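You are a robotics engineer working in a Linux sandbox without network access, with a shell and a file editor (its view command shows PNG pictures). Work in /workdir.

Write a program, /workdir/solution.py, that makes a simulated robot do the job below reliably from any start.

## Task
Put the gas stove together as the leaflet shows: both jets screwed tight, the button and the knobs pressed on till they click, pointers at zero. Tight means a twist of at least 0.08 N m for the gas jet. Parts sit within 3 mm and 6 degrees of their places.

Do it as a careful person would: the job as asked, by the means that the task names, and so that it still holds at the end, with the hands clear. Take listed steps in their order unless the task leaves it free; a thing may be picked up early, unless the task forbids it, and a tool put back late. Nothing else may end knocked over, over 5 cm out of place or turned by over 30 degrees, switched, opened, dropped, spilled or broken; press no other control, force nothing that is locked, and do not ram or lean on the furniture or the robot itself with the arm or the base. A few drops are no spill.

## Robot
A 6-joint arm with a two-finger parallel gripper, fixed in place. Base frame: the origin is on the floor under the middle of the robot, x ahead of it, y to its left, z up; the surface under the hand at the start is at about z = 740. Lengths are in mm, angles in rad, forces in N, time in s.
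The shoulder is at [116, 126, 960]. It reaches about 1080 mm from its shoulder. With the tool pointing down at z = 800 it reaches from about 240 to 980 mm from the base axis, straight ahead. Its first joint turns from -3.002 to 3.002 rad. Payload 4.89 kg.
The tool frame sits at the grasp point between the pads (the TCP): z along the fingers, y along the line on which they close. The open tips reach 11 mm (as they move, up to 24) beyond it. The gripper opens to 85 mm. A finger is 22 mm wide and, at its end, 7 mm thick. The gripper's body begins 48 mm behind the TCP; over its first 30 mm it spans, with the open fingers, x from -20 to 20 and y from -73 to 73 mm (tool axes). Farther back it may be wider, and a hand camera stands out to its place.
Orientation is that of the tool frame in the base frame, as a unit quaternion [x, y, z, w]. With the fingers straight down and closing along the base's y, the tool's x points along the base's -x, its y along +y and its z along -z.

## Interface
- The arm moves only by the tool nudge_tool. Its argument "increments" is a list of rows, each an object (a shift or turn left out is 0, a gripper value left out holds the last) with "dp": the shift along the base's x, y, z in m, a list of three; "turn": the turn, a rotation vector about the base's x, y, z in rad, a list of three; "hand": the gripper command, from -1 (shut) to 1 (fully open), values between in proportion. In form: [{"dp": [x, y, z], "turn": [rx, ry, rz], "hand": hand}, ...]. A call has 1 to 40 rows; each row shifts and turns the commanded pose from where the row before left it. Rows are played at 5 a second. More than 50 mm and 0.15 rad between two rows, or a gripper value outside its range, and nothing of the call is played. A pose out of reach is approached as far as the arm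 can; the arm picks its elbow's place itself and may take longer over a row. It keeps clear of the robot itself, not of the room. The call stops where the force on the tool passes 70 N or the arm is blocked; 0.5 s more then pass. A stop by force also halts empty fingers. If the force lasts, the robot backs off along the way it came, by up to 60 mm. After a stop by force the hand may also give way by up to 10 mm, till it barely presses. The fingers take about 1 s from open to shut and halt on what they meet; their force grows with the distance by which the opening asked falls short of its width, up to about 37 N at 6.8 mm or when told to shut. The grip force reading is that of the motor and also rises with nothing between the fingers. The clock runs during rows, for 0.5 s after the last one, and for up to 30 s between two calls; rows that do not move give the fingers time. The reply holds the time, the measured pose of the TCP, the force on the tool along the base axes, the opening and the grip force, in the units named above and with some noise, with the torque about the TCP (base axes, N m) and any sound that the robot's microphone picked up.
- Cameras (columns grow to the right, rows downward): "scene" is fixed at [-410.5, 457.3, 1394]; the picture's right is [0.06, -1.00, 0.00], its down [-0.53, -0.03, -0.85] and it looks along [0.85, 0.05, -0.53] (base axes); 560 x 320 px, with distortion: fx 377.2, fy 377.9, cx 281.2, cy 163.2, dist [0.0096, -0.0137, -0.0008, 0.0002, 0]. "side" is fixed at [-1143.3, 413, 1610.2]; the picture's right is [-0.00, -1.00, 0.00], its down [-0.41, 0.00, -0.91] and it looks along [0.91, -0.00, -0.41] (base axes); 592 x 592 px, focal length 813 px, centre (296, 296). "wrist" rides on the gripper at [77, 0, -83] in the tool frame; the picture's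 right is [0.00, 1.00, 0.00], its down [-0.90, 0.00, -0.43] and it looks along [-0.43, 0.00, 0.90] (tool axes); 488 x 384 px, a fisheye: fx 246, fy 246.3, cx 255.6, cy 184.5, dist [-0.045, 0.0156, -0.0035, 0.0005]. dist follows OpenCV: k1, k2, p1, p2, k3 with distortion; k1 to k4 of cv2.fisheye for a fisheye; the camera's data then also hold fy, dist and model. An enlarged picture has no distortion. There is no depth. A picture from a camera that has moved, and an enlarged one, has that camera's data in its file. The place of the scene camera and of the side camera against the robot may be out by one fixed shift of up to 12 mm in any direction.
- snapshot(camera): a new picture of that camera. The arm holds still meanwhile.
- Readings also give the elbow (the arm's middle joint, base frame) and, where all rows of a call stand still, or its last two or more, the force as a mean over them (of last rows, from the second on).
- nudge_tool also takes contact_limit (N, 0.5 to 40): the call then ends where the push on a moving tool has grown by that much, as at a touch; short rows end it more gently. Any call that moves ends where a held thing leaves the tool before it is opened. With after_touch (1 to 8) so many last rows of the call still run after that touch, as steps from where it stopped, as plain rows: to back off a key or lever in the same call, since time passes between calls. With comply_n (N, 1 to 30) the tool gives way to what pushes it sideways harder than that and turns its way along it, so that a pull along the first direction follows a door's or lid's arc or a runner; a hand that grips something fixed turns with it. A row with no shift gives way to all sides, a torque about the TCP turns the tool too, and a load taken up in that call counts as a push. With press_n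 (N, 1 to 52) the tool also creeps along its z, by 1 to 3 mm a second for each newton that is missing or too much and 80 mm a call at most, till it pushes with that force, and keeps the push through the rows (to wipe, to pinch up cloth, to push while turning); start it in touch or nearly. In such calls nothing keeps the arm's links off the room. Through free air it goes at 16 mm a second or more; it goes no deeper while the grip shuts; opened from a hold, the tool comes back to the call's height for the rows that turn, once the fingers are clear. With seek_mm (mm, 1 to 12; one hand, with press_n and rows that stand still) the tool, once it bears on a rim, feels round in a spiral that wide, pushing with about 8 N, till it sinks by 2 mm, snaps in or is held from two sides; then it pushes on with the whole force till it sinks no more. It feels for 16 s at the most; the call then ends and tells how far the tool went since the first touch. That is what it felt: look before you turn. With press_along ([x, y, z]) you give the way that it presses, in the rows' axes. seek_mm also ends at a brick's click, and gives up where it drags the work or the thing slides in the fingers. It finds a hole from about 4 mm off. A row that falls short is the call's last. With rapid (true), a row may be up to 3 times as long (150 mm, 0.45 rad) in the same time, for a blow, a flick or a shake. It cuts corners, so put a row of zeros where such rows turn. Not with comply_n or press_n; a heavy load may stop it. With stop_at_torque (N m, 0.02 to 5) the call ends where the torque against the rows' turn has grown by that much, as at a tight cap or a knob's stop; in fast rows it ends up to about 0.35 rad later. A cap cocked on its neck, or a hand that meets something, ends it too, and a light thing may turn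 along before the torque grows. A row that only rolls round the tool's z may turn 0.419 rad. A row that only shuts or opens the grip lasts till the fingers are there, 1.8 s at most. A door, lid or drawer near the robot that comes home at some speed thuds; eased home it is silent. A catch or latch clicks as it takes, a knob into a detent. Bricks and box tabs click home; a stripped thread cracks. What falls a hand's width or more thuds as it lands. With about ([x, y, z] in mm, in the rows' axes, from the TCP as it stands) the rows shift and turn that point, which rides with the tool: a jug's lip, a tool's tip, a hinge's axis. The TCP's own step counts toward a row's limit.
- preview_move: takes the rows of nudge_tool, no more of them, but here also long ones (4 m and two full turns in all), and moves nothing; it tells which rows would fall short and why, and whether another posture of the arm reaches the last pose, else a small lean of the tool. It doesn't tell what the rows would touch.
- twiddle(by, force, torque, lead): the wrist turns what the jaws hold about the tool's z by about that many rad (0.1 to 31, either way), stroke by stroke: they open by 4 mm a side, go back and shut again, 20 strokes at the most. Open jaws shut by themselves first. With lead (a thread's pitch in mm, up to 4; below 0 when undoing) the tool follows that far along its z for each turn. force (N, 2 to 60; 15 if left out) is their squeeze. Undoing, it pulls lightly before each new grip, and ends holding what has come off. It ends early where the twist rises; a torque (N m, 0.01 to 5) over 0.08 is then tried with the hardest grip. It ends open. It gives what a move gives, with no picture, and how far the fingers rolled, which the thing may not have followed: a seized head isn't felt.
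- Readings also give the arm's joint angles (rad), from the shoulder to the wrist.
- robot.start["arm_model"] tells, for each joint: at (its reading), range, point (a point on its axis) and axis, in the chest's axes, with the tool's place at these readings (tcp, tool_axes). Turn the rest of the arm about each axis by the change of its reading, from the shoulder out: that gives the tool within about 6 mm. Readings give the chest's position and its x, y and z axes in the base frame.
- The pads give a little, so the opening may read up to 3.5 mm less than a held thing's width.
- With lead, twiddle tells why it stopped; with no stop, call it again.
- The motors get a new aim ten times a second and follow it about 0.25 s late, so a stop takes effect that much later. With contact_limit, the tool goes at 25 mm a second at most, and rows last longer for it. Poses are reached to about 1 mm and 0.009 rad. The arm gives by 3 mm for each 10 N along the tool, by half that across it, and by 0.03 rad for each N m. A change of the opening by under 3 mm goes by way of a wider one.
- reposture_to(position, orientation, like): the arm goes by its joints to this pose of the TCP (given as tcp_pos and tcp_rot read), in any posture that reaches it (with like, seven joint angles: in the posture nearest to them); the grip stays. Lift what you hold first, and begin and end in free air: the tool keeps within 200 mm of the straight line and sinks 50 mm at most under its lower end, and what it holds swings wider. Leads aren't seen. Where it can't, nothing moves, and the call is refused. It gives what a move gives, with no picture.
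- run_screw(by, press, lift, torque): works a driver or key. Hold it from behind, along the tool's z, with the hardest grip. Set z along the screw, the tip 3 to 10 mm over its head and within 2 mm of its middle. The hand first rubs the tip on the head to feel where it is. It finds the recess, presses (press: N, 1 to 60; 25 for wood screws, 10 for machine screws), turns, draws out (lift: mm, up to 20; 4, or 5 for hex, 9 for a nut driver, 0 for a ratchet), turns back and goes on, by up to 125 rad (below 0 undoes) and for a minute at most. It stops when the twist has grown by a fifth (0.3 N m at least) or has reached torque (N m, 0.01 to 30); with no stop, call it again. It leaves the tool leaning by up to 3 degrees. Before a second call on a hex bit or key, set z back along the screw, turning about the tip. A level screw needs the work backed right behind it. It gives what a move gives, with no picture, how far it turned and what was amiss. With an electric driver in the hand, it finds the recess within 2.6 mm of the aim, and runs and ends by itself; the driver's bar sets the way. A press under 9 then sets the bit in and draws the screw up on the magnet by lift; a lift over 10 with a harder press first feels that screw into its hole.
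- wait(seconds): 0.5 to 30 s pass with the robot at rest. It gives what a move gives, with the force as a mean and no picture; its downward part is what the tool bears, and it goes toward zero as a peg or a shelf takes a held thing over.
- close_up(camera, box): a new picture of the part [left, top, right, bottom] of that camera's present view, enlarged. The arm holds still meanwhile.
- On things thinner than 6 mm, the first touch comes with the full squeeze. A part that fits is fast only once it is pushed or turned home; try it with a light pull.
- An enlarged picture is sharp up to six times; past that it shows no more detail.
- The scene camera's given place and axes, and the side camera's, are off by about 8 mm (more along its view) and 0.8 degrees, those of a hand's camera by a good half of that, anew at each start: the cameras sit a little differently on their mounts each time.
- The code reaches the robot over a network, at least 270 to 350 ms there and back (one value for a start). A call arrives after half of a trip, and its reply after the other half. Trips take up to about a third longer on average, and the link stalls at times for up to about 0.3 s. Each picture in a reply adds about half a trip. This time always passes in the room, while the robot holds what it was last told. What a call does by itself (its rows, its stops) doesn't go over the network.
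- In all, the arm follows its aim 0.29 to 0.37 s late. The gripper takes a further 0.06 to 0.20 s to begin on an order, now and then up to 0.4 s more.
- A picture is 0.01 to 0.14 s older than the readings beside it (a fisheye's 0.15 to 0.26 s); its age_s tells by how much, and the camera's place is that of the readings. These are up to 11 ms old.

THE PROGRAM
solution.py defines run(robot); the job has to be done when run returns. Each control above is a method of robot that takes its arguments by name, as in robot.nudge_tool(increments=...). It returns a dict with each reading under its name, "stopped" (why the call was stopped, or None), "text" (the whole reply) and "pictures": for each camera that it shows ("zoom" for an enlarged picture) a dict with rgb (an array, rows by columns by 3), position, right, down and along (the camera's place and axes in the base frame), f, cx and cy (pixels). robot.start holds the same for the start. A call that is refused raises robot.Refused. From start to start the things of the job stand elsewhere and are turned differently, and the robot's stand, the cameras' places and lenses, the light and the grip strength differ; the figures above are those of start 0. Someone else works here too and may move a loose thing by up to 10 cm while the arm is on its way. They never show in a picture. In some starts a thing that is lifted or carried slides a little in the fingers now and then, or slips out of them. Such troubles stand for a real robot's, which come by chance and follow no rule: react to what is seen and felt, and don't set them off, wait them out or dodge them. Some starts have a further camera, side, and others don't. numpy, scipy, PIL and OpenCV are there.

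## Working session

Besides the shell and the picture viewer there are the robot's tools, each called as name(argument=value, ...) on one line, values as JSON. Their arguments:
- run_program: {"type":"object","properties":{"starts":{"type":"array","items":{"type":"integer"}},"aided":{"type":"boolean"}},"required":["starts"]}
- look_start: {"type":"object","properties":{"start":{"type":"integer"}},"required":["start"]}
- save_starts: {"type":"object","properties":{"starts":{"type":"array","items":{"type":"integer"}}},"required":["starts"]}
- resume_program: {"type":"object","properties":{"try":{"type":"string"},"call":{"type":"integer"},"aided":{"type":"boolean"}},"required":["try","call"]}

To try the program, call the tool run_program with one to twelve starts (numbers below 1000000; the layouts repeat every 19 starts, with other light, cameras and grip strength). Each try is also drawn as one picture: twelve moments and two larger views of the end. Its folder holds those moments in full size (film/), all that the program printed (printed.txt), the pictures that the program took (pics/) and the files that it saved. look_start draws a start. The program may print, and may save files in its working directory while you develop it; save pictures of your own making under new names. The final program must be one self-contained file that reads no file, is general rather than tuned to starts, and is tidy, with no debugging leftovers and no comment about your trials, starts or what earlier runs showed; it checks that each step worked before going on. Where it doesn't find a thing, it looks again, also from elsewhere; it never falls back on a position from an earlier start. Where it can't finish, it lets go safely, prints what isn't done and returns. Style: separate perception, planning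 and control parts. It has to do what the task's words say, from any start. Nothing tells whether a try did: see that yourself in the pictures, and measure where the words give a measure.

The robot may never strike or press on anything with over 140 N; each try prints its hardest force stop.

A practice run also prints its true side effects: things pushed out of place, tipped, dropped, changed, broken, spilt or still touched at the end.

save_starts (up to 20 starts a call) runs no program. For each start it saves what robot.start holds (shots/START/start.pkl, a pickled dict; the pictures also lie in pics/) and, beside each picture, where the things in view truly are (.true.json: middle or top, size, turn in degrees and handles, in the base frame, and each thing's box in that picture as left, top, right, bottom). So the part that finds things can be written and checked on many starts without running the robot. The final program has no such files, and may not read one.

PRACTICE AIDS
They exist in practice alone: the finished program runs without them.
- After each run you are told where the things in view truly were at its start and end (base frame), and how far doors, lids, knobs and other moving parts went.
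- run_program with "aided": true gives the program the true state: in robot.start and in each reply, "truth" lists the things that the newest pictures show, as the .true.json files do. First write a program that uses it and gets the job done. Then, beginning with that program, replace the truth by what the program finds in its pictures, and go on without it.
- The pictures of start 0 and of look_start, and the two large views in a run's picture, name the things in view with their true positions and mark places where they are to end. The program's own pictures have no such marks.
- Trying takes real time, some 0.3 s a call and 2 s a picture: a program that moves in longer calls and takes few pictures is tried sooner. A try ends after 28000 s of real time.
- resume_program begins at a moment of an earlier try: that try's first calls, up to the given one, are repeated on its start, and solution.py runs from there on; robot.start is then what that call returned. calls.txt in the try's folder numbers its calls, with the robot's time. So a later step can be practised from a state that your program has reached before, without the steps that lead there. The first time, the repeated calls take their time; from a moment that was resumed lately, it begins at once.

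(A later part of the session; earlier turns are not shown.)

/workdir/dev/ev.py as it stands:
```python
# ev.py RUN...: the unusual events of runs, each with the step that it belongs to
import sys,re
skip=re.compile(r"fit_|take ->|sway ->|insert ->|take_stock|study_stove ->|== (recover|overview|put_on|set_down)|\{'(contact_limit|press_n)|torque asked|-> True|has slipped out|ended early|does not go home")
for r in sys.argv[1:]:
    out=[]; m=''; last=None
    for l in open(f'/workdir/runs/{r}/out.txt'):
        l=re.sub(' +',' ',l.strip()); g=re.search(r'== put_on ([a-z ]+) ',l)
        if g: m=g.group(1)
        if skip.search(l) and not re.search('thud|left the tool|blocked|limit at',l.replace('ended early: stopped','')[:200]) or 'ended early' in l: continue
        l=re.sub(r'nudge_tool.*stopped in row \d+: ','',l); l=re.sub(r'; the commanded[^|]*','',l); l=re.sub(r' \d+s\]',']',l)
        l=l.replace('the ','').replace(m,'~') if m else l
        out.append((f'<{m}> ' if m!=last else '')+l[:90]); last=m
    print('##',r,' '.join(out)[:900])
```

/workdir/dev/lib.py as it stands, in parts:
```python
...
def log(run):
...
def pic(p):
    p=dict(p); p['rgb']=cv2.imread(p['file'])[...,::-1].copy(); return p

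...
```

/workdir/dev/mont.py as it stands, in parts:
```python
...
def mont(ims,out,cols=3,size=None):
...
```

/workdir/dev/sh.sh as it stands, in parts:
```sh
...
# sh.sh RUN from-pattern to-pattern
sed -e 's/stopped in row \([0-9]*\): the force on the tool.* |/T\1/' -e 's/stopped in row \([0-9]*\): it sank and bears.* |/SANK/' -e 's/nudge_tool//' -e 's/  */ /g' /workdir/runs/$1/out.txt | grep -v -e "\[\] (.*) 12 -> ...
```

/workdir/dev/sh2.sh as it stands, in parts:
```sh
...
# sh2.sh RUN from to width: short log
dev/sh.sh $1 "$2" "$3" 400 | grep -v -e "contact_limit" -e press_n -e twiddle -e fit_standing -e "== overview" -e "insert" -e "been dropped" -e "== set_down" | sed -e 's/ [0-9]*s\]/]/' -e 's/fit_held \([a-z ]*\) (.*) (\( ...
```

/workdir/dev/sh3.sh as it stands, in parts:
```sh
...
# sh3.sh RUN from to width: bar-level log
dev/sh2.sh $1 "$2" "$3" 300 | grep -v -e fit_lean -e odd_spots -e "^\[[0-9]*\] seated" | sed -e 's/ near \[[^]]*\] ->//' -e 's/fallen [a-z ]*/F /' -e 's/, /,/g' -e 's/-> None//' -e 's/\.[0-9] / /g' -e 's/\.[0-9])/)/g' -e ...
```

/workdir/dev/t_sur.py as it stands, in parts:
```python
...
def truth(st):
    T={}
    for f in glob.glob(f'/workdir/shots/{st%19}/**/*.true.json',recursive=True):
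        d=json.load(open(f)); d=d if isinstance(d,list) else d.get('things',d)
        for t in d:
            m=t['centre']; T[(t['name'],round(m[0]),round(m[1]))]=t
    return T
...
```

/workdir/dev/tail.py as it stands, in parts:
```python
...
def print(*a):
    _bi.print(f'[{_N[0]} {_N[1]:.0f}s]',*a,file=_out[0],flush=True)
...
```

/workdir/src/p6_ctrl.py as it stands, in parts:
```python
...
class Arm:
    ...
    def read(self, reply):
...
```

run_program(starts=[30,32,33,34,37,49,61,73])

```text
start 30: the program ran to its end; ended at 1280 s after 444 calls; force stops 0; side effects: none; picture: runs/034_start30/film.png
truly, at the start (base frame, mm): gas stove body middle [641.0, 66.0, 775.0], turned -89.0 degrees; drip dish middle [715.0, 335.0, 749.0], turned -86.0 degrees; mixer tube middle [409.0, 270.0, 760.0], turned -58.0 degrees; large flame crown middle [304.0, 188.0, 752.0], turned 150.0 degrees; large burner cap middle [542.0, 374.0, 747.0], turned -143.0 degrees; lower pan bar middle [621.0, 465.0, 793.0], turned 3.0 degrees; upper pan bar middle [619.0, 505.0, 793.0], turned 3.0 degrees; drip dish middle [710.0, -194.0, 749.0], turned -89.0 degrees; mixer tube middle [459.0, -62.0, 760.0], turned -83.0 degrees; small flame crown middle [421.0, 195.0, 752.0], turned -122.0 degrees; small burner cap middle [297.0, -318.0, 747.0], turned -143.0 degrees; lower pan bar middle [649.0, -309.0, 793.0], turned 5.0 degrees; upper pan bar middle [652.0, -348.0, 793.0], turned 5.0 degrees; gas jet middle [420.0, 134.0, 748.0], turned 102.0 degrees; stove knob middle [618.0, 350.0, 753.0], turned -78.0 degrees; gas jet middle [415.0, -174.0, 748.0], turned -22.0 degrees
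truly, at the end (base frame, mm): gas stove body middle [641.0, 66.0, 775.0], turned -89.0 degrees; drip dish middle [652.0, 157.0, 795.0], turned -39.0 degrees; mixer tube middle [652.0, 156.0, 811.0], turned -86.0 degrees; large flame crown middle [652.0, 156.0, 835.0], turned 136.0 degrees; large burner cap middle [653.0, 155.0, 848.0], turned -172.0 degrees; lower pan bar middle [653.0, 156.0, 834.0], turned -44.0 degrees; upper pan bar middle [652.0, 157.0, 834.0], turned 46.0 degrees; drip dish middle [655.0, -24.0, 795.0], turned -12.0 degrees; mixer tube middle [656.0, -23.0, 811.0], turned -67.0 degrees; small flame crown middle [655.0, -24.0, 835.0], turned -150.0 degrees; small burner cap middle [656.0, -24.0, 848.0], turned -82.0 degrees; lower pan bar middle [655.0, -24.0, 834.0], turned -44.0 degrees; upper pan bar middle [655.0, -24.0, 834.0], turned -134.0 degrees; gas jet middle [652.0, 156.0, 811.0], turned -161.0 degrees; stove knob middle [557.0, 154.0, 803.0], turned -89.0 degrees; gas jet middle [656.0, -24.0, 811.0], turned 154.0 degrees

start 32: the program ran to its end; ended at 1319 s after 490 calls; force stops 0; side effects: none; picture: runs/034_start32/film.png
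truly, at the start (base frame, mm): gas stove body middle [525.0, 370.0, 775.0], turned 51.0 degrees; drip dish middle [461.0, 679.0, 749.0], turned -45.0 degrees; mixer tube middle [332.0, 476.0, 760.0], turned -147.0 degrees; large flame crown middle [420.0, 518.0, 752.0], turned 127.0 degrees; large burner cap middle [108.0, 503.0, 747.0], turned 87.0 degrees; lower pan bar middle [379.0, 767.0, 793.0], turned 44.0 degrees; upper pan bar middle [351.0, 796.0, 793.0], turned 44.0 degrees; drip dish middle [839.0, 324.0, 749.0], turned -48.0 degrees; mixer tube middle [523.0, 0.0, 760.0], turned -94.0 degrees; small flame crown middle [695.0, 279.0, 752.0], turned 99.0 degrees; small burner cap middle [799.0, -31.0, 747.0], turned 115.0 degrees; lower pan bar middle [926.0, 253.0, 793.0], turned 27.0 degrees; upper pan bar middle [944.0, 217.0, 793.0], turned 27.0 degrees; gas jet middle [274.0, 569.0, 748.0], turned -180.0 degrees; stove knob middle [228.0, 489.0, 753.0], turned -35.0 degrees; gas jet middle [617.0, 230.0, 748.0], turned -30.0 degrees
truly, at the end (base frame, mm): gas stove body middle [525.0, 370.0, 775.0], turned 51.0 degrees; drip dish middle [458.0, 309.0, 795.0], turned -96.0 degrees; mixer tube middle [457.0, 308.0, 811.0], turned -171.0 degrees; large flame crown middle [457.0, 308.0, 835.0], turned 118.0 degrees; large burner cap middle [458.0, 308.0, 848.0], turned 33.0 degrees; lower pan bar middle [379.0, 767.0, 793.0], turned 44.0 degrees; upper pan bar middle [351.0, 796.0, 793.0], turned 44.0 degrees; drip dish middle [571.0, 448.0, 795.0], turned -28.0 degrees; mixer tube middle [571.0, 448.0, 811.0], turned -38.0 degrees; small flame crown middle [570.0, 448.0, 835.0], turned 167.0 degrees; small burner cap middle [581.0, 425.0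, 810.0], turned -149.0 degrees; lower pan bar middle [926.0, 253.0, 793.0], turned 27.0 degrees; upper pan bar middle [944.0, 217.0, 793.0], turned 27.0 degrees; gas jet middle [571.0, 448.0, 811.0], turned -54.0 degrees; stove knob middle [228.0, 489.0, 753.0], turned -35.0 degrees; stove knob middle [644.0, 139.0, 753.0], turned 18.0 degrees

start 33: the program ran to its end; ended at 1075 s after 397 calls; force stops 0; side effects: none; picture: runs/034_start33/film.png
truly, at the start (base frame, mm): gas stove body middle [614.0, -30.0, 775.0], turned -90.0 degrees; drip dish middle [700.0, 246.0, 749.0], turned -174.0 degrees; mixer tube middle [434.0, 40.0, 760.0], turned 161.0 degrees; large flame crown middle [590.0, 215.0, 752.0], turned -90.0 degrees; large burner cap middle [485.0, 290.0, 747.0], turned 45.0 degrees; lower pan bar middle [673.0, 355.0, 793.0], turned -13.0 degrees; upper pan bar middle [682.0, 394.0, 793.0], turned -13.0 degrees; drip dish middle [667.0, -290.0, 749.0], turned -90.0 degrees; mixer tube middle [321.0, -308.0, 760.0], turned 93.0 degrees; small flame crown middle [686.0, -519.0, 752.0], turned 106.0 degrees; small burner cap middle [427.0, -145.0, 747.0], turned 39.0 degrees; lower pan bar middle [662.0, -385.0, 793.0], turned 5.0 degrees; upper pan bar middle [665.0, -425.0, 793.0], turned 5.0 degrees; gas jet middle [358.0, 109.0, 748.0], turned -52.0 degrees; stove knob middle [499.0, 191.0, 753.0], turned 42.0 degrees; gas jet middle [541.0, -312.0, 748.0], turned 143.0 degrees
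truly, at the end (base frame, mm): gas stove body middle [613.0, -30.0, 775.0], turned -90.0 degrees; drip dish middle [627.0, 60.0, 795.0], turned -81.0 degrees; mixer tube middle [627.0, 60.0, 811.0], turned 162.0 degrees; large flame crown middle [626.0, 60.0, 835.0], turned -165.0 degrees; large burner cap middle [627.0, 60.0, 848.0], turned 15.0 degrees; lower pan bar middle [627.0, 60.0, 834.0], turned -45.0 degrees; upper pan bar middle [627.0, 60.0, 834.0], turned -135.0 degrees; drip dish middle [627.0, -120.0, 795.0], turned -29.0 degrees; mixer tube middle [627.0, -120.0, 811.0], turned 138.0 degrees; small flame crown middle [627.0, -119.0, 835.0], turned 121.0 degrees; small burner cap middle [628.0, -120.0, 848.0], turned 54.0 degrees; lower pan bar middle [627.0, -120.0, 834.0], turned -45.0 degrees; upper pan bar middle [626.0, -120.0, 834.0], turned 45.0 degrees; gas jet middle [627.0, 60.0, 811.0], turned 60.0 degrees; stove knob middle [532.0, 60.0, 803.0], turned -90.0 degrees; gas jet middle [627.0, -120.0, 811.0], turned -43.0 degrees

start 34: the program ran to its end; ended at 1201 s after 441 calls; force stops 0; side effects: none; picture: runs/034_start34/film.png
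truly, at the start (base frame, mm): gas stove body middle [636.0, -394.0, 775.0], turned -135.0 degrees; drip dish middle [923.0, -291.0, 749.0], turned -141.0 degrees; mixer tube middle [458.0, -357.0, 760.0], turned 67.0 degrees; large flame crown middle [581.0, -202.0, 752.0], turned -145.0 degrees; large burner cap middle [682.0, -40.0, 747.0], turned -85.0 degrees; lower pan bar middle [935.0, -176.0, 793.0], turned -45.0 degrees; upper pan bar middle [963.0, -148.0, 793.0], turned -45.0 degrees; drip dish middle [541.0, -675.0, 749.0], turned -135.0 degrees; mixer tube middle [346.0, -294.0, 760.0], turned 123.0 degrees; small flame crown middle [160.0, -625.0, 752.0], turned -164.0 degrees; small burner cap middle [192.0, -490.0, 747.0], turned 59.0 degrees; lower pan bar middle [445.0, -763.0, 793.0], turned -35.0 degrees; upper pan bar middle [422.0, -796.0, 793.0], turned -35.0 degrees; gas jet middle [610.0, -135.0, 748.0], turned -55.0 degrees; stove knob middle [794.0, -94.0, 753.0], turned -3.0 degrees; gas jet middle [420.0, -386.0, 748.0], turned 179.0 degrees
truly, at the end (base frame, mm): gas stove body middle [636.0, -394.0, 775.0], turned -135.0 degrees; drip dish middle [710.0, -340.0, 795.0], turned -97.0 degrees; mixer tube middle [710.0, -340.0, 811.0], turned 81.0 degrees; large flame crown middle [710.0, -341.0, 835.0], turned -161.0 degrees; large burner cap middle [709.0, -341.0, 848.0], turned -63.0 degrees; lower pan bar middle [709.0, -341.0, 834.0], turned -90.0 degrees; upper pan bar middle [710.0, -340.0, 834.0], turned 0.0 degrees; drip dish middle [582.0, -467.0, 795.0], turned -121.0 degrees; mixer tube middle [581.0, -467.0, 811.0], turned 162.0 degrees; small flame crown middle [581.0, -467.0, 835.0], turned -117.0 degrees; small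 burner cap middle [581.0, -468.0, 848.0], turned 89.0 degrees; lower pan bar middle [581.0, -467.0, 834.0], turned -90.0 degrees; upper pan bar middle [582.0, -468.0, 834.0], turned 0.0 degrees; gas jet middle [710.0, -341.0, 811.0], turned 121.0 degrees; stove knob middle [643.0, -273.0, 803.0], turned -135.0 degrees; stove knob middle [515.0, -400.0, 803.0], turned -136.0 degrees

start 37: the program ran to its end; ended at 1379 s after 510 calls; force stops 0; side effects: none; picture: runs/034_start37/film.png
truly, at the start (base frame, mm): gas stove body middle [651.0, 82.0, 775.0], turned -89.0 degrees; drip dish middle [682.0, 348.0, 749.0], turned -92.0 degrees; mixer tube middle [437.0, 243.0, 760.0], turned -52.0 degrees; large flame crown middle [481.0, 464.0, 752.0], turned -135.0 degrees; large burner cap middle [472.0, 74.0, 747.0], turned -101.0 degrees; lower pan bar middle [649.0, 450.0, 793.0], turned -10.0 degrees; upper pan bar middle [656.0, 490.0, 793.0], turned -10.0 degrees; drip dish middle [765.0, -197.0, 749.0], turned -91.0 degrees; mixer tube middle [518.0, -338.0, 760.0], turned -37.0 degrees; small flame crown middle [523.0, -245.0, 752.0], turned -61.0 degrees; small burner cap middle [429.0, -284.0, 747.0], turned -71.0 degrees; lower pan bar middle [677.0, -310.0, 793.0], turned 9.0 degrees; upper pan bar middle [684.0, -350.0, 793.0], turned 9.0 degrees; gas jet middle [400.0, 366.0, 748.0], turned 83.0 degrees; stove knob middle [472.0, 384.0, 753.0], turned 60.0 degrees; gas jet middle [391.0, -120.0, 748.0], turned 145.0 degrees
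truly, at the end (base frame, mm): gas stove body middle [651.0, 82.0, 775.0], turned -89.0 degrees; drip dish middle [664.0, 173.0, 795.0], turned -47.0 degrees; mixer tube middle [663.0, 172.0, 811.0], turned -70.0 degrees; large flame crown middle [664.0, 172.0, 835.0], turned -179.0 degrees; large burner cap middle [664.0, 173.0, 848.0], turned -85.0 degrees; lower pan bar middle [665.0, -7.0, 834.0], turned 136.0 degrees; upper pan bar middle [666.0, -7.0, 834.0], turned -134.0 degrees; drip dish middle [665.0, -8.0, 795.0], turned -31.0 degrees; mixer tube middle [666.0, -7.0, 811.0], turned -7.0 degrees; small flame crown middle [667.0, -7.0, 835.0], turned -30.0 degrees; small burner cap middle [666.0, -7.0, 848.0], turned -25.0 degrees; lower pan bar middle [663.0, 172.0, 834.0], turned -44.0 degrees; upper pan bar middle [663.0, 172.0, 834.0], turned 46.0 degrees; gas jet middle [663.0, 172.0, 811.0], turned -167.0 degrees; stove knob middle [568.0, 171.0, 803.0], turned -89.0 degrees; gas jet middle [666.0, -8.0, 811.0], turned -30.0 degrees

start 49: the program ran to its end; ended at 1132 s after 424 calls; force stops 0; side effects: none; picture: runs/034_start49/film.png
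truly, at the start (base frame, mm): gas stove body middle [641.0, 66.0, 775.0], turned -89.0 degrees; drip dish middle [715.0, 334.0, 749.0], turned -86.0 degrees; mixer tube middle [409.0, 270.0, 760.0], turned -58.0 degrees; large flame crown middle [304.0, 188.0, 752.0], turned 150.0 degrees; large burner cap middle [542.0, 374.0, 747.0], turned -143.0 degrees; lower pan bar middle [621.0, 465.0, 793.0], turned 3.0 degrees; upper pan bar middle [619.0, 505.0, 793.0], turned 3.0 degrees; drip dish middle [710.0, -194.0, 749.0], turned -89.0 degrees; mixer tube middle [459.0, -62.0, 760.0], turned -83.0 degrees; small flame crown middle [421.0, 195.0, 752.0], turned -122.0 degrees; small burner cap middle [297.0, -318.0, 747.0], turned -143.0 degrees; lower pan bar middle [649.0, -309.0, 793.0], turned 5.0 degrees; upper pan bar middle [652.0, -349.0, 793.0], turned 5.0 degrees; gas jet middle [420.0, 134.0, 748.0], turned 102.0 degrees; stove knob middle [619.0, 350.0, 753.0], turned -78.0 degrees; gas jet middle [415.0, -174.0, 748.0], turned -22.0 degrees
truly, at the end (base frame, mm): gas stove body middle [641.0, 66.0, 775.0], turned -89.0 degrees; drip dish middle [653.0, 156.0, 795.0], turned -40.0 degrees; mixer tube middle [652.0, 156.0, 811.0], turned -86.0 degrees; large flame crown middle [652.0, 156.0, 835.0], turned 136.0 degrees; large burner cap middle [653.0, 155.0, 848.0], turned -172.0 degrees; lower pan bar middle [653.0, 155.0, 834.0], turned -44.0 degrees; upper pan bar middle [653.0, 156.0, 834.0], turned 46.0 degrees; drip dish middle [656.0, -25.0, 795.0], turned -13.0 degrees; mixer tube middle [656.0, -25.0, 811.0], turned -69.0 degrees; small flame crown middle [656.0, -25.0, 835.0], turned -148.0 degrees; small burner cap middle [656.0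, -24.0, 848.0], turned -85.0 degrees; lower pan bar middle [656.0, -24.0, 834.0], turned -44.0 degrees; upper pan bar middle [656.0, -25.0, 834.0], turned 46.0 degrees; gas jet middle [653.0, 156.0, 811.0], turned -159.0 degrees; stove knob middle [558.0, 154.0, 803.0], turned -89.0 degrees; gas jet middle [656.0, -24.0, 811.0], turned 153.0 degrees

start 61: the program ran to its end; ended at 1327 s after 493 calls; force stops 0; side effects: none; picture: runs/034_start61/film.png
truly, at the start (base frame, mm): gas stove body middle [788.0, 170.0, 775.0], turned -91.0 degrees; drip dish middle [858.0, 423.0, 749.0], turned -91.0 degrees; mixer tube middle [728.0, 445.0, 760.0], turned 44.0 degrees; large flame crown middle [598.0, 228.0, 752.0], turned 75.0 degrees; large burner cap middle [449.0, 468.0, 747.0], turned 93.0 degrees; lower pan bar middle [789.0, 567.0, 793.0], turned 1.0 degrees; upper pan bar middle [788.0, 607.0, 793.0], turned 1.0 degrees; drip dish middle [792.0, -121.0, 749.0], turned -73.0 degrees; mixer tube middle [592.0, 27.0, 760.0], turned 156.0 degrees; small flame crown middle [525.0, 76.0, 752.0], turned -127.0 degrees; small burner cap middle [591.0, -276.0, 747.0], turned -113.0 degrees; lower pan bar middle [858.0, -229.0, 793.0], turned 5.0 degrees; upper pan bar middle [862.0, -269.0, 793.0], turned 5.0 degrees; gas jet middle [645.0, 361.0, 748.0], turned 8.0 degrees; stove knob middle [605.0, 415.0, 753.0], turned -105.0 degrees; gas jet middle [618.0, 75.0, 748.0], turned -127.0 degrees
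truly, at the end (base frame, mm): gas stove body middle [788.0, 170.0, 775.0], turned -91.0 degrees; drip dish middle [802.0, 260.0, 795.0], turned -16.0 degrees; mixer tube middle [803.0, 260.0, 811.0], turned 28.0 degrees; large flame crown middle [803.0, 260.0, 835.0], turned 75.0 degrees; large burner cap middle [803.0, 260.0, 848.0], turned 63.0 degrees; lower pan bar middle [803.0, 260.0, 834.0], turned 134.0 degrees; upper pan bar middle [802.0, 260.0, 834.0], turned 44.0 degrees; drip dish middle [801.0, 81.0, 795.0], turned -43.0 degrees; mixer tube middle [801.0, 80.0, 811.0], turned 155.0 degrees; small flame crown middle [801.0, 79.0, 835.0], turned -127.0 degrees; small burner cap middle [802.0, 79.0, 848.0], turned -83.0 degrees; lower pan bar middle [801.0, 80.0, 834.0], turned -46.0 degrees; upper pan bar middle [801.0, 80.0, 834.0], turned 44.0 degrees; gas jet middle [803.0, 260.0, 811.0], turned 169.0 degrees; stove knob middle [708.0, 261.0, 803.0], turned -91.0 degrees; gas jet middle [801.0, 80.0, 811.0], turned -25.0 degrees

start 73: the program ran to its end; ended at 1346 s after 501 calls; force stops 0; side effects: none; picture: runs/034_start73/film.png
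truly, at the start (base frame, mm): gas stove body middle [416.0, 347.0, 775.0], turned -135.0 degrees; drip dish middle [382.0, 609.0, 749.0], turned 40.0 degrees; mixer tube middle [-53.0, 575.0, 760.0], turned -37.0 degrees; large flame crown middle [158.0, 581.0, 752.0], turned -68.0 degrees; large burner cap middle [416.0, 747.0, 747.0], turned -6.0 degrees; lower pan bar middle [196.0, 781.0, 793.0], turned 37.0 degrees; upper pan bar middle [172.0, 813.0, 793.0], turned 37.0 degrees; drip dish middle [494.0, 130.0, 749.0], turned 47.0 degrees; mixer tube middle [602.0, 480.0, 760.0], turned 21.0 degrees; small flame crown middle [686.0, 16.0, 752.0], turned -180.0 degrees; small burner cap middle [551.0, 19.0, 747.0], turned 160.0 degrees; lower pan bar middle [818.0, 317.0, 793.0], turned 62.0 degrees; upper pan bar middle [853.0, 298.0, 793.0], turned 62.0 degrees; gas jet middle [234.0, 398.0, 748.0], turned 170.0 degrees; stove knob middle [263.0, 652.0, 753.0], turned -108.0 degrees; gas jet middle [628.0, 310.0, 748.0], turned 28.0 degrees
truly, at the end (base frame, mm): gas stove body middle [416.0, 346.0, 775.0], turned -135.0 degrees; drip dish middle [489.0, 400.0, 795.0], turned 84.0 degrees; mixer tube middle [362.0, 273.0, 811.0], turned -113.0 degrees; large flame crown middle [488.0, 400.0, 835.0], turned -113.0 degrees; large burner cap middle [488.0, 401.0, 848.0], turned -96.0 degrees; lower pan bar middle [362.0, 274.0, 834.0], turned 90.0 degrees; upper pan bar middle [362.0, 273.0, 834.0], turned 0.0 degrees; drip dish middle [362.0, 273.0, 795.0], turned 58.0 degrees; mixer tube middle [489.0, 400.0, 811.0], turned -24.0 degrees; small flame crown middle [361.0, 273.0, 835.0], turned -135.0 degrees; small burner cap middle [361.0, 273.0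, 848.0], turned -154.0 degrees; lower pan bar middle [488.0, 401.0, 834.0], turned 90.0 degrees; upper pan bar middle [488.0, 401.0, 834.0], turned 0.0 degrees; gas jet middle [362.0, 273.0, 811.0], turned -150.0 degrees; stove knob middle [421.0, 468.0, 803.0], turned -135.0 degrees; stove knob middle [294.0, 340.0, 803.0], turned -135.0 degrees
```

```bash
cd /workdir; python3 dev/ev.py $(ls runs | grep ^034)
```

```text
## 034_start30 <upper pan bar> [315] held thing left tool| [334] odd_spots -> [[0.71 665,-396] [0.35 753,-359] [0.33 569,-408] [0.27 741,-455] [0.03  [340] fallen ~ near [665, -393, 796] -> [652, -349, 794] t5 q0.57 no truth 26s [346] fallen ~ near [653, -348, 800] -> [652, -347, 793] t2 q0.62 no truth 18s [353] fallen ~ near [653, -346, 800] -> [652, -347, 793] t2 q0.63 no truth 28s <knob> [444] stove is put together
## 034_start32 <drip dish> [47] held thing left tool| [66] odd_spots -> [[0.28 459,681] [0.14 415,741] [0.12 468,607] [0.12 400,459] [0.01 534,2 [72] fallen ~ near [461, 679, 769] -> [460, 677, 750] t0 q0.92 no truth 6s [79] fallen ~ near [461, 677, 769] -> [460, 677, 749] t0 q0.90 no truth 7s [87] fallen ~ near [461, 678, 769] -> [460, 677, 749] t0 q0.90 no truth 7s <small flame crown> [228] held thing left tool| [247] odd_spots -> [[1.12 697,284] [0.07 738,290] [0.06 671,317] [0.05 722,250] [0.00 584, [253] fallen ~ near [697, 284, 755] -> [694, 286, 752] t0 q0.85 no truth 7s [262] fallen ~ near [694, 286, 755] -> [694, 286, 752] t0 q0.84 no truth 6s [271] fallen ~ near [694, 286, 755] -> [694, 286, 752] t0 q0.84 no truth 4s <small burner cap> [316] held thing left tool| thud [341] odd_spots -> [[1.05 757,56] [0.16 638,299] [0.09 794,35] [0.08 437,787] [0.02 534,20 [350] fallen ~ near [758, 57, 754] 
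## 034_start33 <knob> [397] stove is put together
## 034_start34 <large burner cap> [195] held thing left tool| [220] odd_spots -> [[1.02 685,-29] [0.17 649,-60] [0.13 712,11] [0.12 643,-5] [0.04 576,-5 [229] fallen ~ near [685, -28, 757] -> [686, -27, 747] t0 q0.88 no truth 4s [238] fallen ~ near [686, -27, 757] -> [686, -27, 747] t0 q0.87 no truth 5s [247] fallen ~ near [687, -27, 757] -> [686, -27, 747] t0 q0.87 no truth 4s <knob> [441] stove is put together
## 034_start37 <lower pan bar> [278] held thing left tool| [298] odd_spots -> [[0.16 709,448] [0.11 614,466] [0.10 805,458] [0.10 946,-173] [0.02 673 [304] fallen ~ near [649, 450, 818] -> [650, 451, 793] t2 q0.67 no truth 0s [310] fallen ~ near [650, 451, 818] -> [650, 451, 794] t2 q0.66 no truth 0s [319] fallen ~ near [650, 451, 818] -> [650, 451, 794] t2 q0.66 no truth 0s <upper pan bar> [413] fallen ~ near [656, 489, 801] -> [656, 488, 794] t0 q0.59 no truth 28s <knob> [510] stove is put together
## 034_start49 <small flame crown> [196] seat -> False over 2.7 <knob> [424] stove is put together
## 034_start61 <lower pan bar> [267] held thing left tool| [290] odd_spots -> [[0.18 861,586] [0.13 931,653] [0.11 767,568] [0.07 734,-3] [0.01 805,2 [297] fallen ~ near [788, 567, 817] -> [788, 567, 793] t0 q0.71 no truth 0s [305] fallen ~ near [788, 567, 818] -> [788, 567, 793] t0 q0.70 no truth 0s [315] fallen ~ near [788, 567, 818] -> [788, 567, 794] t0 q0.70 no truth 0s <knob> [493] stove is put together
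## 034_start73 <drip dish> [73] held thing left tool| [94] odd_spots -> [[0.39 455,100] [0.20 452,174] [0.14 458,26] [0.13 519,140] [0.00 301,37 [100] fallen ~ near [363, 274, 823] -> [405, 227, 830] t122 q0.15 no truth 6s [107] fallen ~ near [455, 101, 769] -> [456, 100, 750] t0 q0.92 no truth 6s [116] fallen ~ near [457, 101, 769] -> [456, 100, 750] t0 q0.92 no truth 6s [125] fallen ~ near [457, 101, 769] -> [456, 100, 750] t0 q0.91 no truth 6s <knob> [501] stove is put together
```

```bash
cd /workdir; cat > dev/sh4.sh <<'E'
#!/bin/sh
# sh4.sh RUN from to [width]
awk -v a=$2 -v b=$3 '{n=substr($1,2)+0} n>=a&&n<=b' /workdir/runs/$1/out.txt | grep -v -e "== overview" -e take_stock | sed -e 's/  */ /g' -e 's/ [0-9]*s\]/]/' -e 's/nudge_tool //' -e 's/stopped in //' -e 's/: the force on the tool[^|]*//' -e 's/; the commanded[^|]*//' -e 's/pan bar\|burner \|flame //g' -e "s/'//g" -e 's/contact_limit/cl/' -e 's/\[\] ([^)]*)//' -e 's/, /,/g' -e 's/no truth.*//' -e 's/\(fit_held [a-z ]*\)([^)]*)/\1/' | cut -c1-${4:-120}
E
chmod +x dev/sh4.sh; dev/sh4.sh 034_start32 305 500
```

```text
[308] fit_seated large cap  -> [(457.3 308.1 841.2 y50.7 t0.0) 0.77] 
[308] is_home -> True 
[308] == put_on small cap (90.0 0.0 0.0 y0.0 t0.0)
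[310] fit_standing small cap  10 -> [(799.4 -30.8 740.1 y0.0 t0.0) 0.88] 
[315] take -> None w 43.2 tool (799.7 -31.6 798.8 y-15.1 t0.3)
[316] {} z 905.2 F [-1.0,2.2,1.2] w 0.1 | row 14: the held thing left the tool| thud
[316] the part has slipped out of the fingers
[341] odd_spots -> [[1.05 757,56] [0.16 638,299] [0.09 794,35] [0.08 437,787] [0.02 534,208] [0.01 584,382] [0.01 563,23
[350] fallen small cap near [758,57,754] -> [757,56,747] t1 q0.80 
[359] fallen small cap near [757,56,754] -> [757,56,746] t1 q0.84 
[359] == put_on small cap (90.0 0.0 0.0 y0.0 t0.0)
[368] fallen small cap near [757,56,754] -> [757,56,746] t1 q0.82 
[371] fit_standing small cap  10 -> [(757.2 56.2 740.1 y-0.9 t0.0) 0.88] 
[381] take -> None w 43.4 tool (758.3 55.5 807.9 y-61.1 t0.3)
[382] {} z 905.0 F [-0.5,0.5,-0.7] w 0.0 | row 21: the held thing left the tool| 
[382] the part has slipped out of the fingers
[401] odd_spots -> [[0.16 634,297] [0.08 408,762] [0.08 444,794] [0.08 925,275] [0.03 527,198] [0.01 627,421] [0.01 550,
[408] fallen small cap near [576,437,826] -> [573,424,792] t15 q0.43 
[414] fallen small cap near [571,447,827] -> [571,449,846] t9 q0.47 
[414] == put_on small cap (90.0 0.0 0.0 y0.0 t0.0)
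[450] odd_spots -> [[0.15 633,296] [0.08 413,769] [0.08 446,796] [0.08 925,275] [0.02 529,201] [0.01 626,424] [0.01 553,
[450] no small cap is to be seen
[451] == put_on small cap (90.0 0.0 0.0 y0.0 t0.0)
[488] odd_spots -> [[0.17 638,299] [0.08 408,762] [0.08 440,789] [0.08 925,275] [0.02 526,197] [0.01 549,232] [0.01 599,
[488] no small cap is to be seen
[490] not done: small cap,lower ,lower ,upper ,upper ,button,knob,knob
```

```bash
cd /workdir; cat src/p4b_fallen.py; cat > /tmp/a.py <<'E'
exec(open('/workdir/dev/lib.py').read())
run='034_start32'; L=log(run)
ims=[pic(list(L[c][2]['pictures'].values())[0])['rgb'][...,::-1] for c in range(403,415) if L[c][2].get('pictures')]
mont(ims[:6],'pics/a.png',3,400)
import re
for d in sorted(glob.glob('runs/028_*')+glob.glob('runs/03[14]_*')):
    run=os.path.basename(d); L=log(run); o=[]
    for c,(nm,k,r) in enumerate(L):
        if 'left the tool' in (r.get('stopped') or ''):
            g=max(i for i in range(c) if L[i][0]=='nudge_tool' and L[i][1]['increments'][0].get('hand')==-1)
            dv=np.array(r['tcp_pos'])-L[g][2]['tcp_pos']
            o.append('w%.0f t%.1f up%.0f side%.0f'%(L[g][2]['width'],r['time']-L[g][2]['time'],dv[2],np.hypot(*dv[:2])))
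    if o: print(run,o)
E
python3 /tmp/a.py
```

```text
# ---------------------------------------------------------------- parts that have fallen

class SolidFit(EdgeFit):
    """Lays a part on the views' edges whichever way it is turned."""

    def __init__(self, kind, views):
        self.kind, self.solid = kind, SOLIDS[kind]
        super().__init__(self.solid.shape, views)
        self.core = (self.shape[:, :3] - 2 * unit(self.shape[:, 6:9] + self.shape[:, 9:12]))[::5]
        self.section = np.zeros((200, 240), np.uint8)
        if self.solid.profile:
            cv2.fillPoly(self.section, [np.int32(4 * np.array(self.solid.profile) + (0, 8))], 1)
            self.section = cv2.erode(self.section, np.ones((5, 5)))

    def visible(self, pose, view):
        points, pixels, normals = super().visible(pose, view)
        towards = unit(apply(inverse(pose), view.place) - points)
        x, y, z = np.moveaxis(points[:, None] + np.geomspace(1.5, 40, 12)[:, None] * towards[:, None], -1, 0)
        seen = ~self.section[np.int32(4 * z + 8).clip(0, 199), np.int32(4 * np.hypot(x, y)).clip(0, 239)].any(1)
        return points[seen], pixels[seen], normals[seen]

    def attitudes(self, step=np.pi / 12):
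        """All ways in which the part can be turned about its middle; finer for a bar that stands or lies flat."""
        spins = np.arange(0, self.solid.period or step, step * (2 if self.kind is KNOB else 1))
        turns = [turn(z=yaw) @ turn(y=tilt) @ turn(z=spin)
                 for tilt in np.arange(0, np.pi + step / 2, step) for spin in spins
                 for yaw in np.linspace(0, 2 * np.pi, 1 + int(2 * np.pi * abs(np.sin(tilt)) / step), endpoint=False)]
        if self.kind in BARS:
            turns += [turn(z=yaw) @ turn(x=roll) for roll in (0, np.pi / 2) for yaw in np.arange(0, 2 * np.pi, 0.09)]
        return [one @ shift(z=-self.kind.height / 2) for one in turns]

    def rough_poses(self, spot, places, grain):
        """For each attitude the best of the places (near spot) for the part's middle, the likeliest first."""
        half = int(0.75 * self.kind.size / grain)
        layers = []
        for view in self.views:
            factor = 1 / (grain * view.scale(spot))
            small = cv2.resize(view.rgb, None, fx=factor, fy=factor, interpolation=cv2.INTER_AREA)
            match = colour(small, self.solid.colour)
            image = np.dstack([edge_field(small), match - 0.7 * blur(match, self.kind.radius / grain + 3)])
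            columns, rows = np.int32((view.project(places) + 0.5) * factor).clip(0, len(small) - 1).T
            layers.append((view, factor, np.pad(image, [(half, half), (half, half), (0, 0)]), (rows, columns)))
        found = []
        for attitude in self.attitudes():
            pose, marks, count = shift(*spot) @ attitude, 0.0, 0
            for view, factor, image, cells in layers:
                _, pixels, normals = self.visible(pose, view)
                spots = np.r_[pixels, view.project(apply(pose, self.core))] - view.project(spot)
                values = block_diag(doubled(normals), np.full((len(self.core), 1), len(pixels) / len(self.core)))
                kernel = np.zeros((2 * half + 1, 2 * half + 1, 3), np.float32)
                np.add.at(kernel, tuple(np.int32(spots * factor + half + 0.5).clip(0, 2 * half).T[::-1]), values)
                marks = marks + cv2.matchTemplate(image, kernel, cv2.TM_CCORR)[cells]
                count += len(pixels)
            found.append((marks.max() / (count + 1), shift(*places[marks.argmax()]) @ attitude))
        return [pose for _, pose in sorted(found, key=lambda entry: -entry[0])]

    def settle(self, pose, grain):
        for reach in (2.5 * grain, 1.2 * grain, 1.0):
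            pose = self.refine(pose, np.eye(4), range(6), reach)
        return pose

    def polish(self, pose):
        """The best fit that is only a little shifted from that pose."""
        span = self.kind.size / 15
        return self.settle(self.search([pose], lattice(span, span / 7, *np.eye(3)), 0.7), 1)

    def support(self, pose):
        return (self.marks(pose) - 0.25).sum()


def hide(mask, plan, camera, blocks):
    """Clears those cells of a plan's mask that the blocks cover as seen from the camera."""
    camera = apply(inverse(plan.frame), camera)
    for x, y, yaw, half_x, half_y, radius, top in blocks:
        corners = (oblong(2 * half_x, 2 * half_y)[:, None] + polygon(radius + 4, 12)).reshape(-1, 2)
        corners = apply(inverse(plan.frame) @ shift(x, y, top) @ turn(z=yaw), np.c_[corners, 0 * corners[:, 0]])
        if corners[0, 2] > -10:
            cast = camera + (corners - camera) * camera[2] / (camera[2] - corners[0, 2])
            cells = np.r_[corners, cast][:, :2] / plan.step + (plan.count - 1) / 2
            cv2.fillConvexPoly(mask, cv2.convexHull(np.int32(cells.round())), 0)


def oddness(views, blocks, plan, kind):
    """How much each cell of the plan stands out from the ground in the colour of that kind."""
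    total, weights = np.zeros((2, *plan.count[::-1]), np.float32)
    name = SOLIDS[kind].colour
    for view in views:
        rgb, weight = plan.lay(view)
        usual = cv2.medianBlur(rgb.astype(np.uint8), 61).astype(np.float32)
        odd = ramp(abs(np.log((rgb + 8) / (usual + 8))).max(-1), 0.1, 0.4)
        match = colour(rgb, "grey") * (rgb[..., 2] < usual[..., 2]) if name == "dark" else colour(rgb, name)
        hide(weight, plan, view.place, blocks)
        total += weight * odd * match
        weights += weight
    return total / (weights + 0.05)


def find_odd_spots(now, before, plan, ground, kind):
    """Marks and places on the ground (a mask of the plan) where a part of that kind may newly lie.

    now and before each hold views and the blocks of what is known to stand in them.
    """
    odd = oddness(*now, plan, kind) - 0.8 * cv2.dilate(oddness(*before, plan, kind), np.ones((3, 3)))
    radius = np.linalg.norm(plan.offsets(kind.size), axis=-1) / (kind.size / 2)
    area = (24 if kind in BARS else 0.6 * kind.span) * kind.span / plan.step ** 2
    marks = correlate(np.maximum(odd, 0) * ground, np.clip(1.3 - radius ** 2, 0, 1) / area)
    return [(mark, place) for mark, place, _ in plan.peaks(marks, kind.span / 2 + 20, 4)]


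def grain_of(kind):
    """The coarseness with which a part of that kind is searched for."""
    return np.clip(kind.size / 28, 1, 5)


def fit_fallen(kind, views, places, guess, is_vacant):
    """The pose of a part that lies anyhow with its middle at one of the places, and the fit's quality.

    guess is a likely pose; is_vacant tells whether points are free of known things.
    """
    fit, grain = SolidFit(kind, views), grain_of(kind)
    poses = [fit.polish(guess)]
    if kind not in (KNOB, *BARS) or fit.quality(poses[0]) < 0.64:
        poses += [fit.settle(pose, grain) for pose in [guess, *fit.rough_poses(places.mean(0), places, grain)[:20]]]
        poses += [fit.polish(pose) for pose in sorted(poses, key=fit.support)[-4:]]
    poses = [pose for pose in poses if is_vacant(apply(pose, fit.core)).mean() > 0.3]
    if not poses:
        return guess, 0.0
    pose = max(poses, key=fit.support)
    if kind is TUBE and pose[2, 2] < 0:
        pose = pose @ shift(z=kind.height) @ DOWN
    return pose, fit.quality(pose)
028_start19 ['w6 t2.7 up30 side1']
028_start20 ['w6 t3.5 up29 side0']
028_start23 ['w29 t2.3 up29 side0']
031_start29 ['w44 t2.5 up30 side0']
031_start30 ['w56 t2.3 up29 side1', 'w6 t4.8 up86 side68']
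034_start30 ['w6 t2.4 up29 side0']
034_start32 ['w7 t3.2 up30 side1', 'w43 t2.8 up31 side1', 'w43 t5.9 up136 side257', 'w43 t8.9 up137 side419']
034_start34 ['w58 t4.8 up136 side43']
034_start37 ['w6 t2.5 up30 side2']
034_start61 ['w6 t2.5 up29 side1']
034_start73 ['w8 t5.8 up92 side171']
```

View /workdir/pics/a.png

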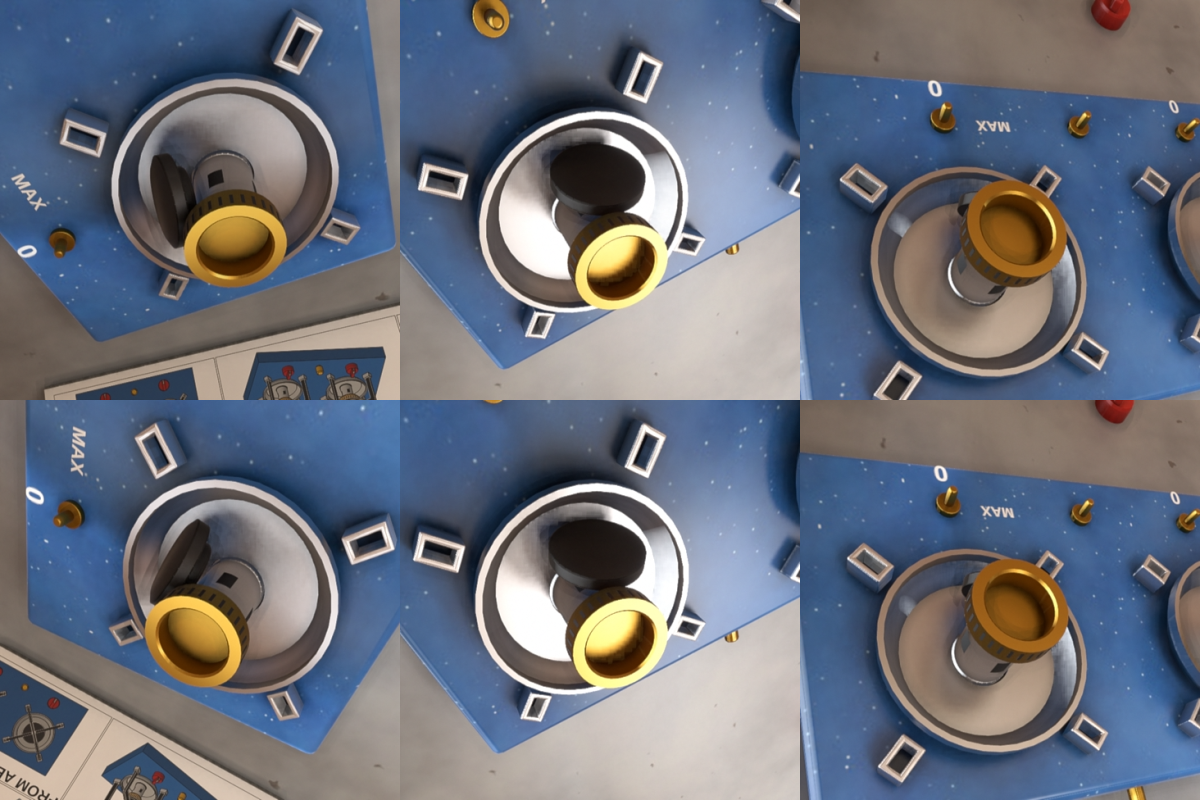

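```bash
cd /workdir; sed -n '/^def edge_field/,$p' src/p3_view.py; ls runs | cut -c1-3 | uniq | tr '\n' ' '; for r in runs/0[23]*; do n=$(grep -c " fallen " $r/out.txt 2>/dev/null); [ -d $r/pics ] && [ "${n:-0}" != 0 ] && echo -n "$(basename $r):$n "; done
```

```text
def edge_field(rgb, sigma=0.8):
    """For each pixel the edge's doubled angle as a vector, of length 1 for any clear edge."""
    soft = blur(np.sqrt(rgb + 8), sigma)
    dx, dy = (cv2.Sobel(soft, cv2.CV_32F, a, 1 - a) / 8 for a in (1, 0))
    xx, yy, xy = (cv2.transform(a * b, np.ones((1, 3))) for a, b in ((dx, dx), (dy, dy), (dx, dy)))
    strength = xx + yy + 0.03
    return cv2.merge([(xx - yy) / strength, 2 * xy / strength])


def doubled(normals):
    x, y = normals[..., 0], normals[..., 1]
    return np.stack([x * x - y * y, 2 * x * y], -1)


class View:
    """A picture and its camera. error and bias correct the place that the camera is given, gains its colours."""

    def __init__(self, picture, error=np.eye(4), bias=np.zeros(3), gains=1.0):
        self.picture, self.gains = picture, np.float32(gains)
        self.pose = shift(*(picture["position"] - bias))
        axes = np.array([picture[name] for name in ("right", "down", "along")]).T
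        self.pose[:3, :3] = Rotation.from_matrix(axes).as_matrix()
        self.pose = self.pose @ error
        self.place = self.pose[:3, 3]
        self.focal = np.array([picture["f"], picture.get("fy", picture["f"])])
        self.centre = np.array([picture["cx"], picture["cy"]])
        self.size = np.array(picture["rgb"].shape[1::-1])

    @property
    def rgb(self):
        return self.picture["rgb"].astype(np.float32) * self.gains

    def slopes(self, points):
        local = (np.asarray(points, float) - self.place) @ self.pose[:3, :3]
        return local[..., :2] / np.maximum(local[..., 2:], 1e-3)

    def bend(self, radius):
        """How far from the centre the lens puts a ray of that slope."""
        model, k = self.picture.get("model"), self.picture.get("dist")
        if model == "fisheye":
            angle = np.arctan(radius)
            return angle * np.polyval([*k[::-1], 1], angle ** 2)
        if model == "radial":
            return radius * np.polyval([k[4], k[1], k[0], 1], np.minimum(radius, 1.5) ** 2)
        return radius

    def project(self, points):
        slopes = self.slopes(points)
        radius = np.linalg.norm(slopes, axis=-1, keepdims=True) + 1e-9
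        return slopes * self.bend(radius) / radius * self.focal + self.centre

    def rays(self, pixels):
        flat = (pixels - self.centre) / self.focal
        radii = np.tan(np.linspace(0, 1.5, 600))
        radius = np.interp(np.linalg.norm(flat, axis=-1, keepdims=True), self.bend(radii), radii)
        return unit(np.c_[unit(flat) * radius, np.ones(len(flat))]) @ self.pose[:3, :3].T

    def inside(self, pixels, margin=3):
        return ((pixels > margin) & (pixels < self.size - 1 - margin)).all(-1)

    def scale(self, point):
        """Pixels for each mm at that point."""
        return self.focal[0] / ((point - self.place) @ self.pose[:3, 2])


class EdgeFit:
    """Lays a shape on the edges that one or more views show."""

    def __init__(self, shape, views):
        self.shape, self.views = shape, views
        self.images = [blur(np.sqrt(view.rgb + 8), 0.7) for view in views]
        self.fields = [edge_field(view.rgb, 1.0) for view in views]

    def visible(self, pose, view):
        """The shape's points that face the camera, their pixels and the edges' normals there."""
        shape = moved(self.shape, pose)
        towards = unit(view.place - shape[:, :3])
        first, second = ((towards * shape[:, k:k + 3]).sum(1) for k in (6, 9))
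        seen = np.where(shape[:, 12] > 0, first * second < 0, np.maximum(first, second) > 0.12)
        pixels = view.project(shape[:, :3])
        seen &= view.inside(pixels, 6)
        along = unit(view.project(shape[seen, :3] + 0.1 * shape[seen, 3:6]) - pixels[seen])
        return self.shape[seen, :3], pixels[seen], along[:, ::-1] * [1, -1]

    def marks(self, pose):
        """How well the views bear out each visible point of the shape's edges."""
        marks = [0.0]
        for view, field in zip(self.views, self.fields):
            _, pixels, normals = self.visible(pose, view)
            if len(pixels):
                marks.extend((sample(field, pixels[None])[0] * doubled(normals)).sum(1))
        return np.array(marks)

    def quality(self, pose):
        return self.marks(pose).mean()

    def search(self, poses, shifts, softness):
        """The best of the poses, each tried with all shifts (in base axes)."""
        fields = [blur(field, softness * view.scale(poses[0][:3, 3]))
                  for view, field in zip(self.views, self.fields)]
        best = -np.inf, poses[0]
        for pose in poses:
            marks, count = np.zeros(len(shifts)), 1
            for view, field in zip(self.views, fields):
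                points, pixels, normals = self.visible(pose, view)
                if len(points):
                    points = apply(pose, points)
                    slope = np.stack([view.project(points + axis) - pixels for axis in np.eye(3)])
                    found = sample(field, pixels + np.tensordot(shifts, slope, 1))
                    marks += (found * doubled(normals)).sum((1, 2))
                    count += len(points)
            if marks.max() / count > best[0]:
                best = marks.max() / count, shift(*shifts[marks.argmax()]) @ pose
        return best[1]

    def nearest_edges(self, image, pixels, normals, reach):
        """How far along its normal each pixel has an edge, and how clear that is."""
        steps = np.arange(-reach - 1, reach + 1.1, 0.5)
        profile = sample(image, pixels[:, None] + steps[:, None] * normals[:, None])
        strength = np.linalg.norm(profile[:, 2:] - profile[:, :-2], axis=-1)
        left, middle, right = strength[:, :-2], strength[:, 1:-1], strength[:, 2:]
        steps = steps[2:-2]
        worth = np.sqrt(middle) * np.exp(-(steps / reach) ** 2) * (middle >= np.maximum(left, right))
        at = np.arange(len(pixels)), worth.argmax(1)
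        between = (right[at] - left[at]) / (4 * middle[at] - 2 * left[at] - 2 * right[at] + 1e-6)
        clear = (worth[at] > 0) * middle[at] ** 2 / (middle[at] ** 2 + 0.06)
        return steps[at[1]] + 0.5 * np.clip(between, -1, 1), clear

    def refine(self, pose, axes, free, reach=1.2):
        """Moves the pose onto the edges. free numbers the shifts (0-2) and turns (3-5) allowed in axes."""
        def step(pose, change):
            whole = np.zeros(6)
            whole[list(free)] = change
            frame = axes.copy()
            frame[:3, 3] = apply(pose, self.shape[:, :3].mean(0))
            return frame @ shift(*whole[:3]) @ turn(*whole[3:] / 20) @ inverse(frame) @ pose

        for width in reach * np.array([1, 1, 0.7, 0.7, 0.5, 0.5, 0.4]):
            rows, gaps, weights = [], [], []
            for view, image in zip(self.views, self.images):
                points, pixels, normals = self.visible(pose, view)
                if len(points) < 5:
                    continue
                scale = view.scale(pose[:3, 3])
                span = max(2.0, width * scale)
                gap, clear = self.nearest_edges(image, pixels, normals, span)
                rows.append(np.stack([((view.project(apply(step(pose, change), points)) - pixels)
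                                       * normals).sum(1) * 100 for change in np.eye(len(free)) / 100], 1))
                gaps.append(gap)
                weights.append(clear / (1 + (3 * gap / span) ** 2))
            if not rows:
                break
            rows, gaps, weights = np.vstack(rows), np.hstack(gaps), np.hstack(weights)
            normal = rows.T @ (rows * weights[:, None]) + np.eye(len(free))
            pose = step(pose, np.linalg.solve(normal, rows.T @ (gaps * weights)))
        return pose


def lattice(span, step, *axes):
    """Shifts within span along each of the axes."""
    steps = np.arange(-span, span + step / 2, step)
    return np.array(list(product(steps, repeat=len(axes)))) @ np.array(axes, float)
002 003 004 005 006 007 008 009 010 011 012 013 014 015 016 017 018 019 020 021 022 023 024 025 026 027 028 031 032 033 034 028_start19:3 028_start20:3 028_start23:3 031_start25:1 031_start26:3 031_start29:4 031_start30:10 031_start54:5 034_start30:3 034_start32:11 034_start34:3 034_start37:4 034_start61:3 034_start73:4 
```

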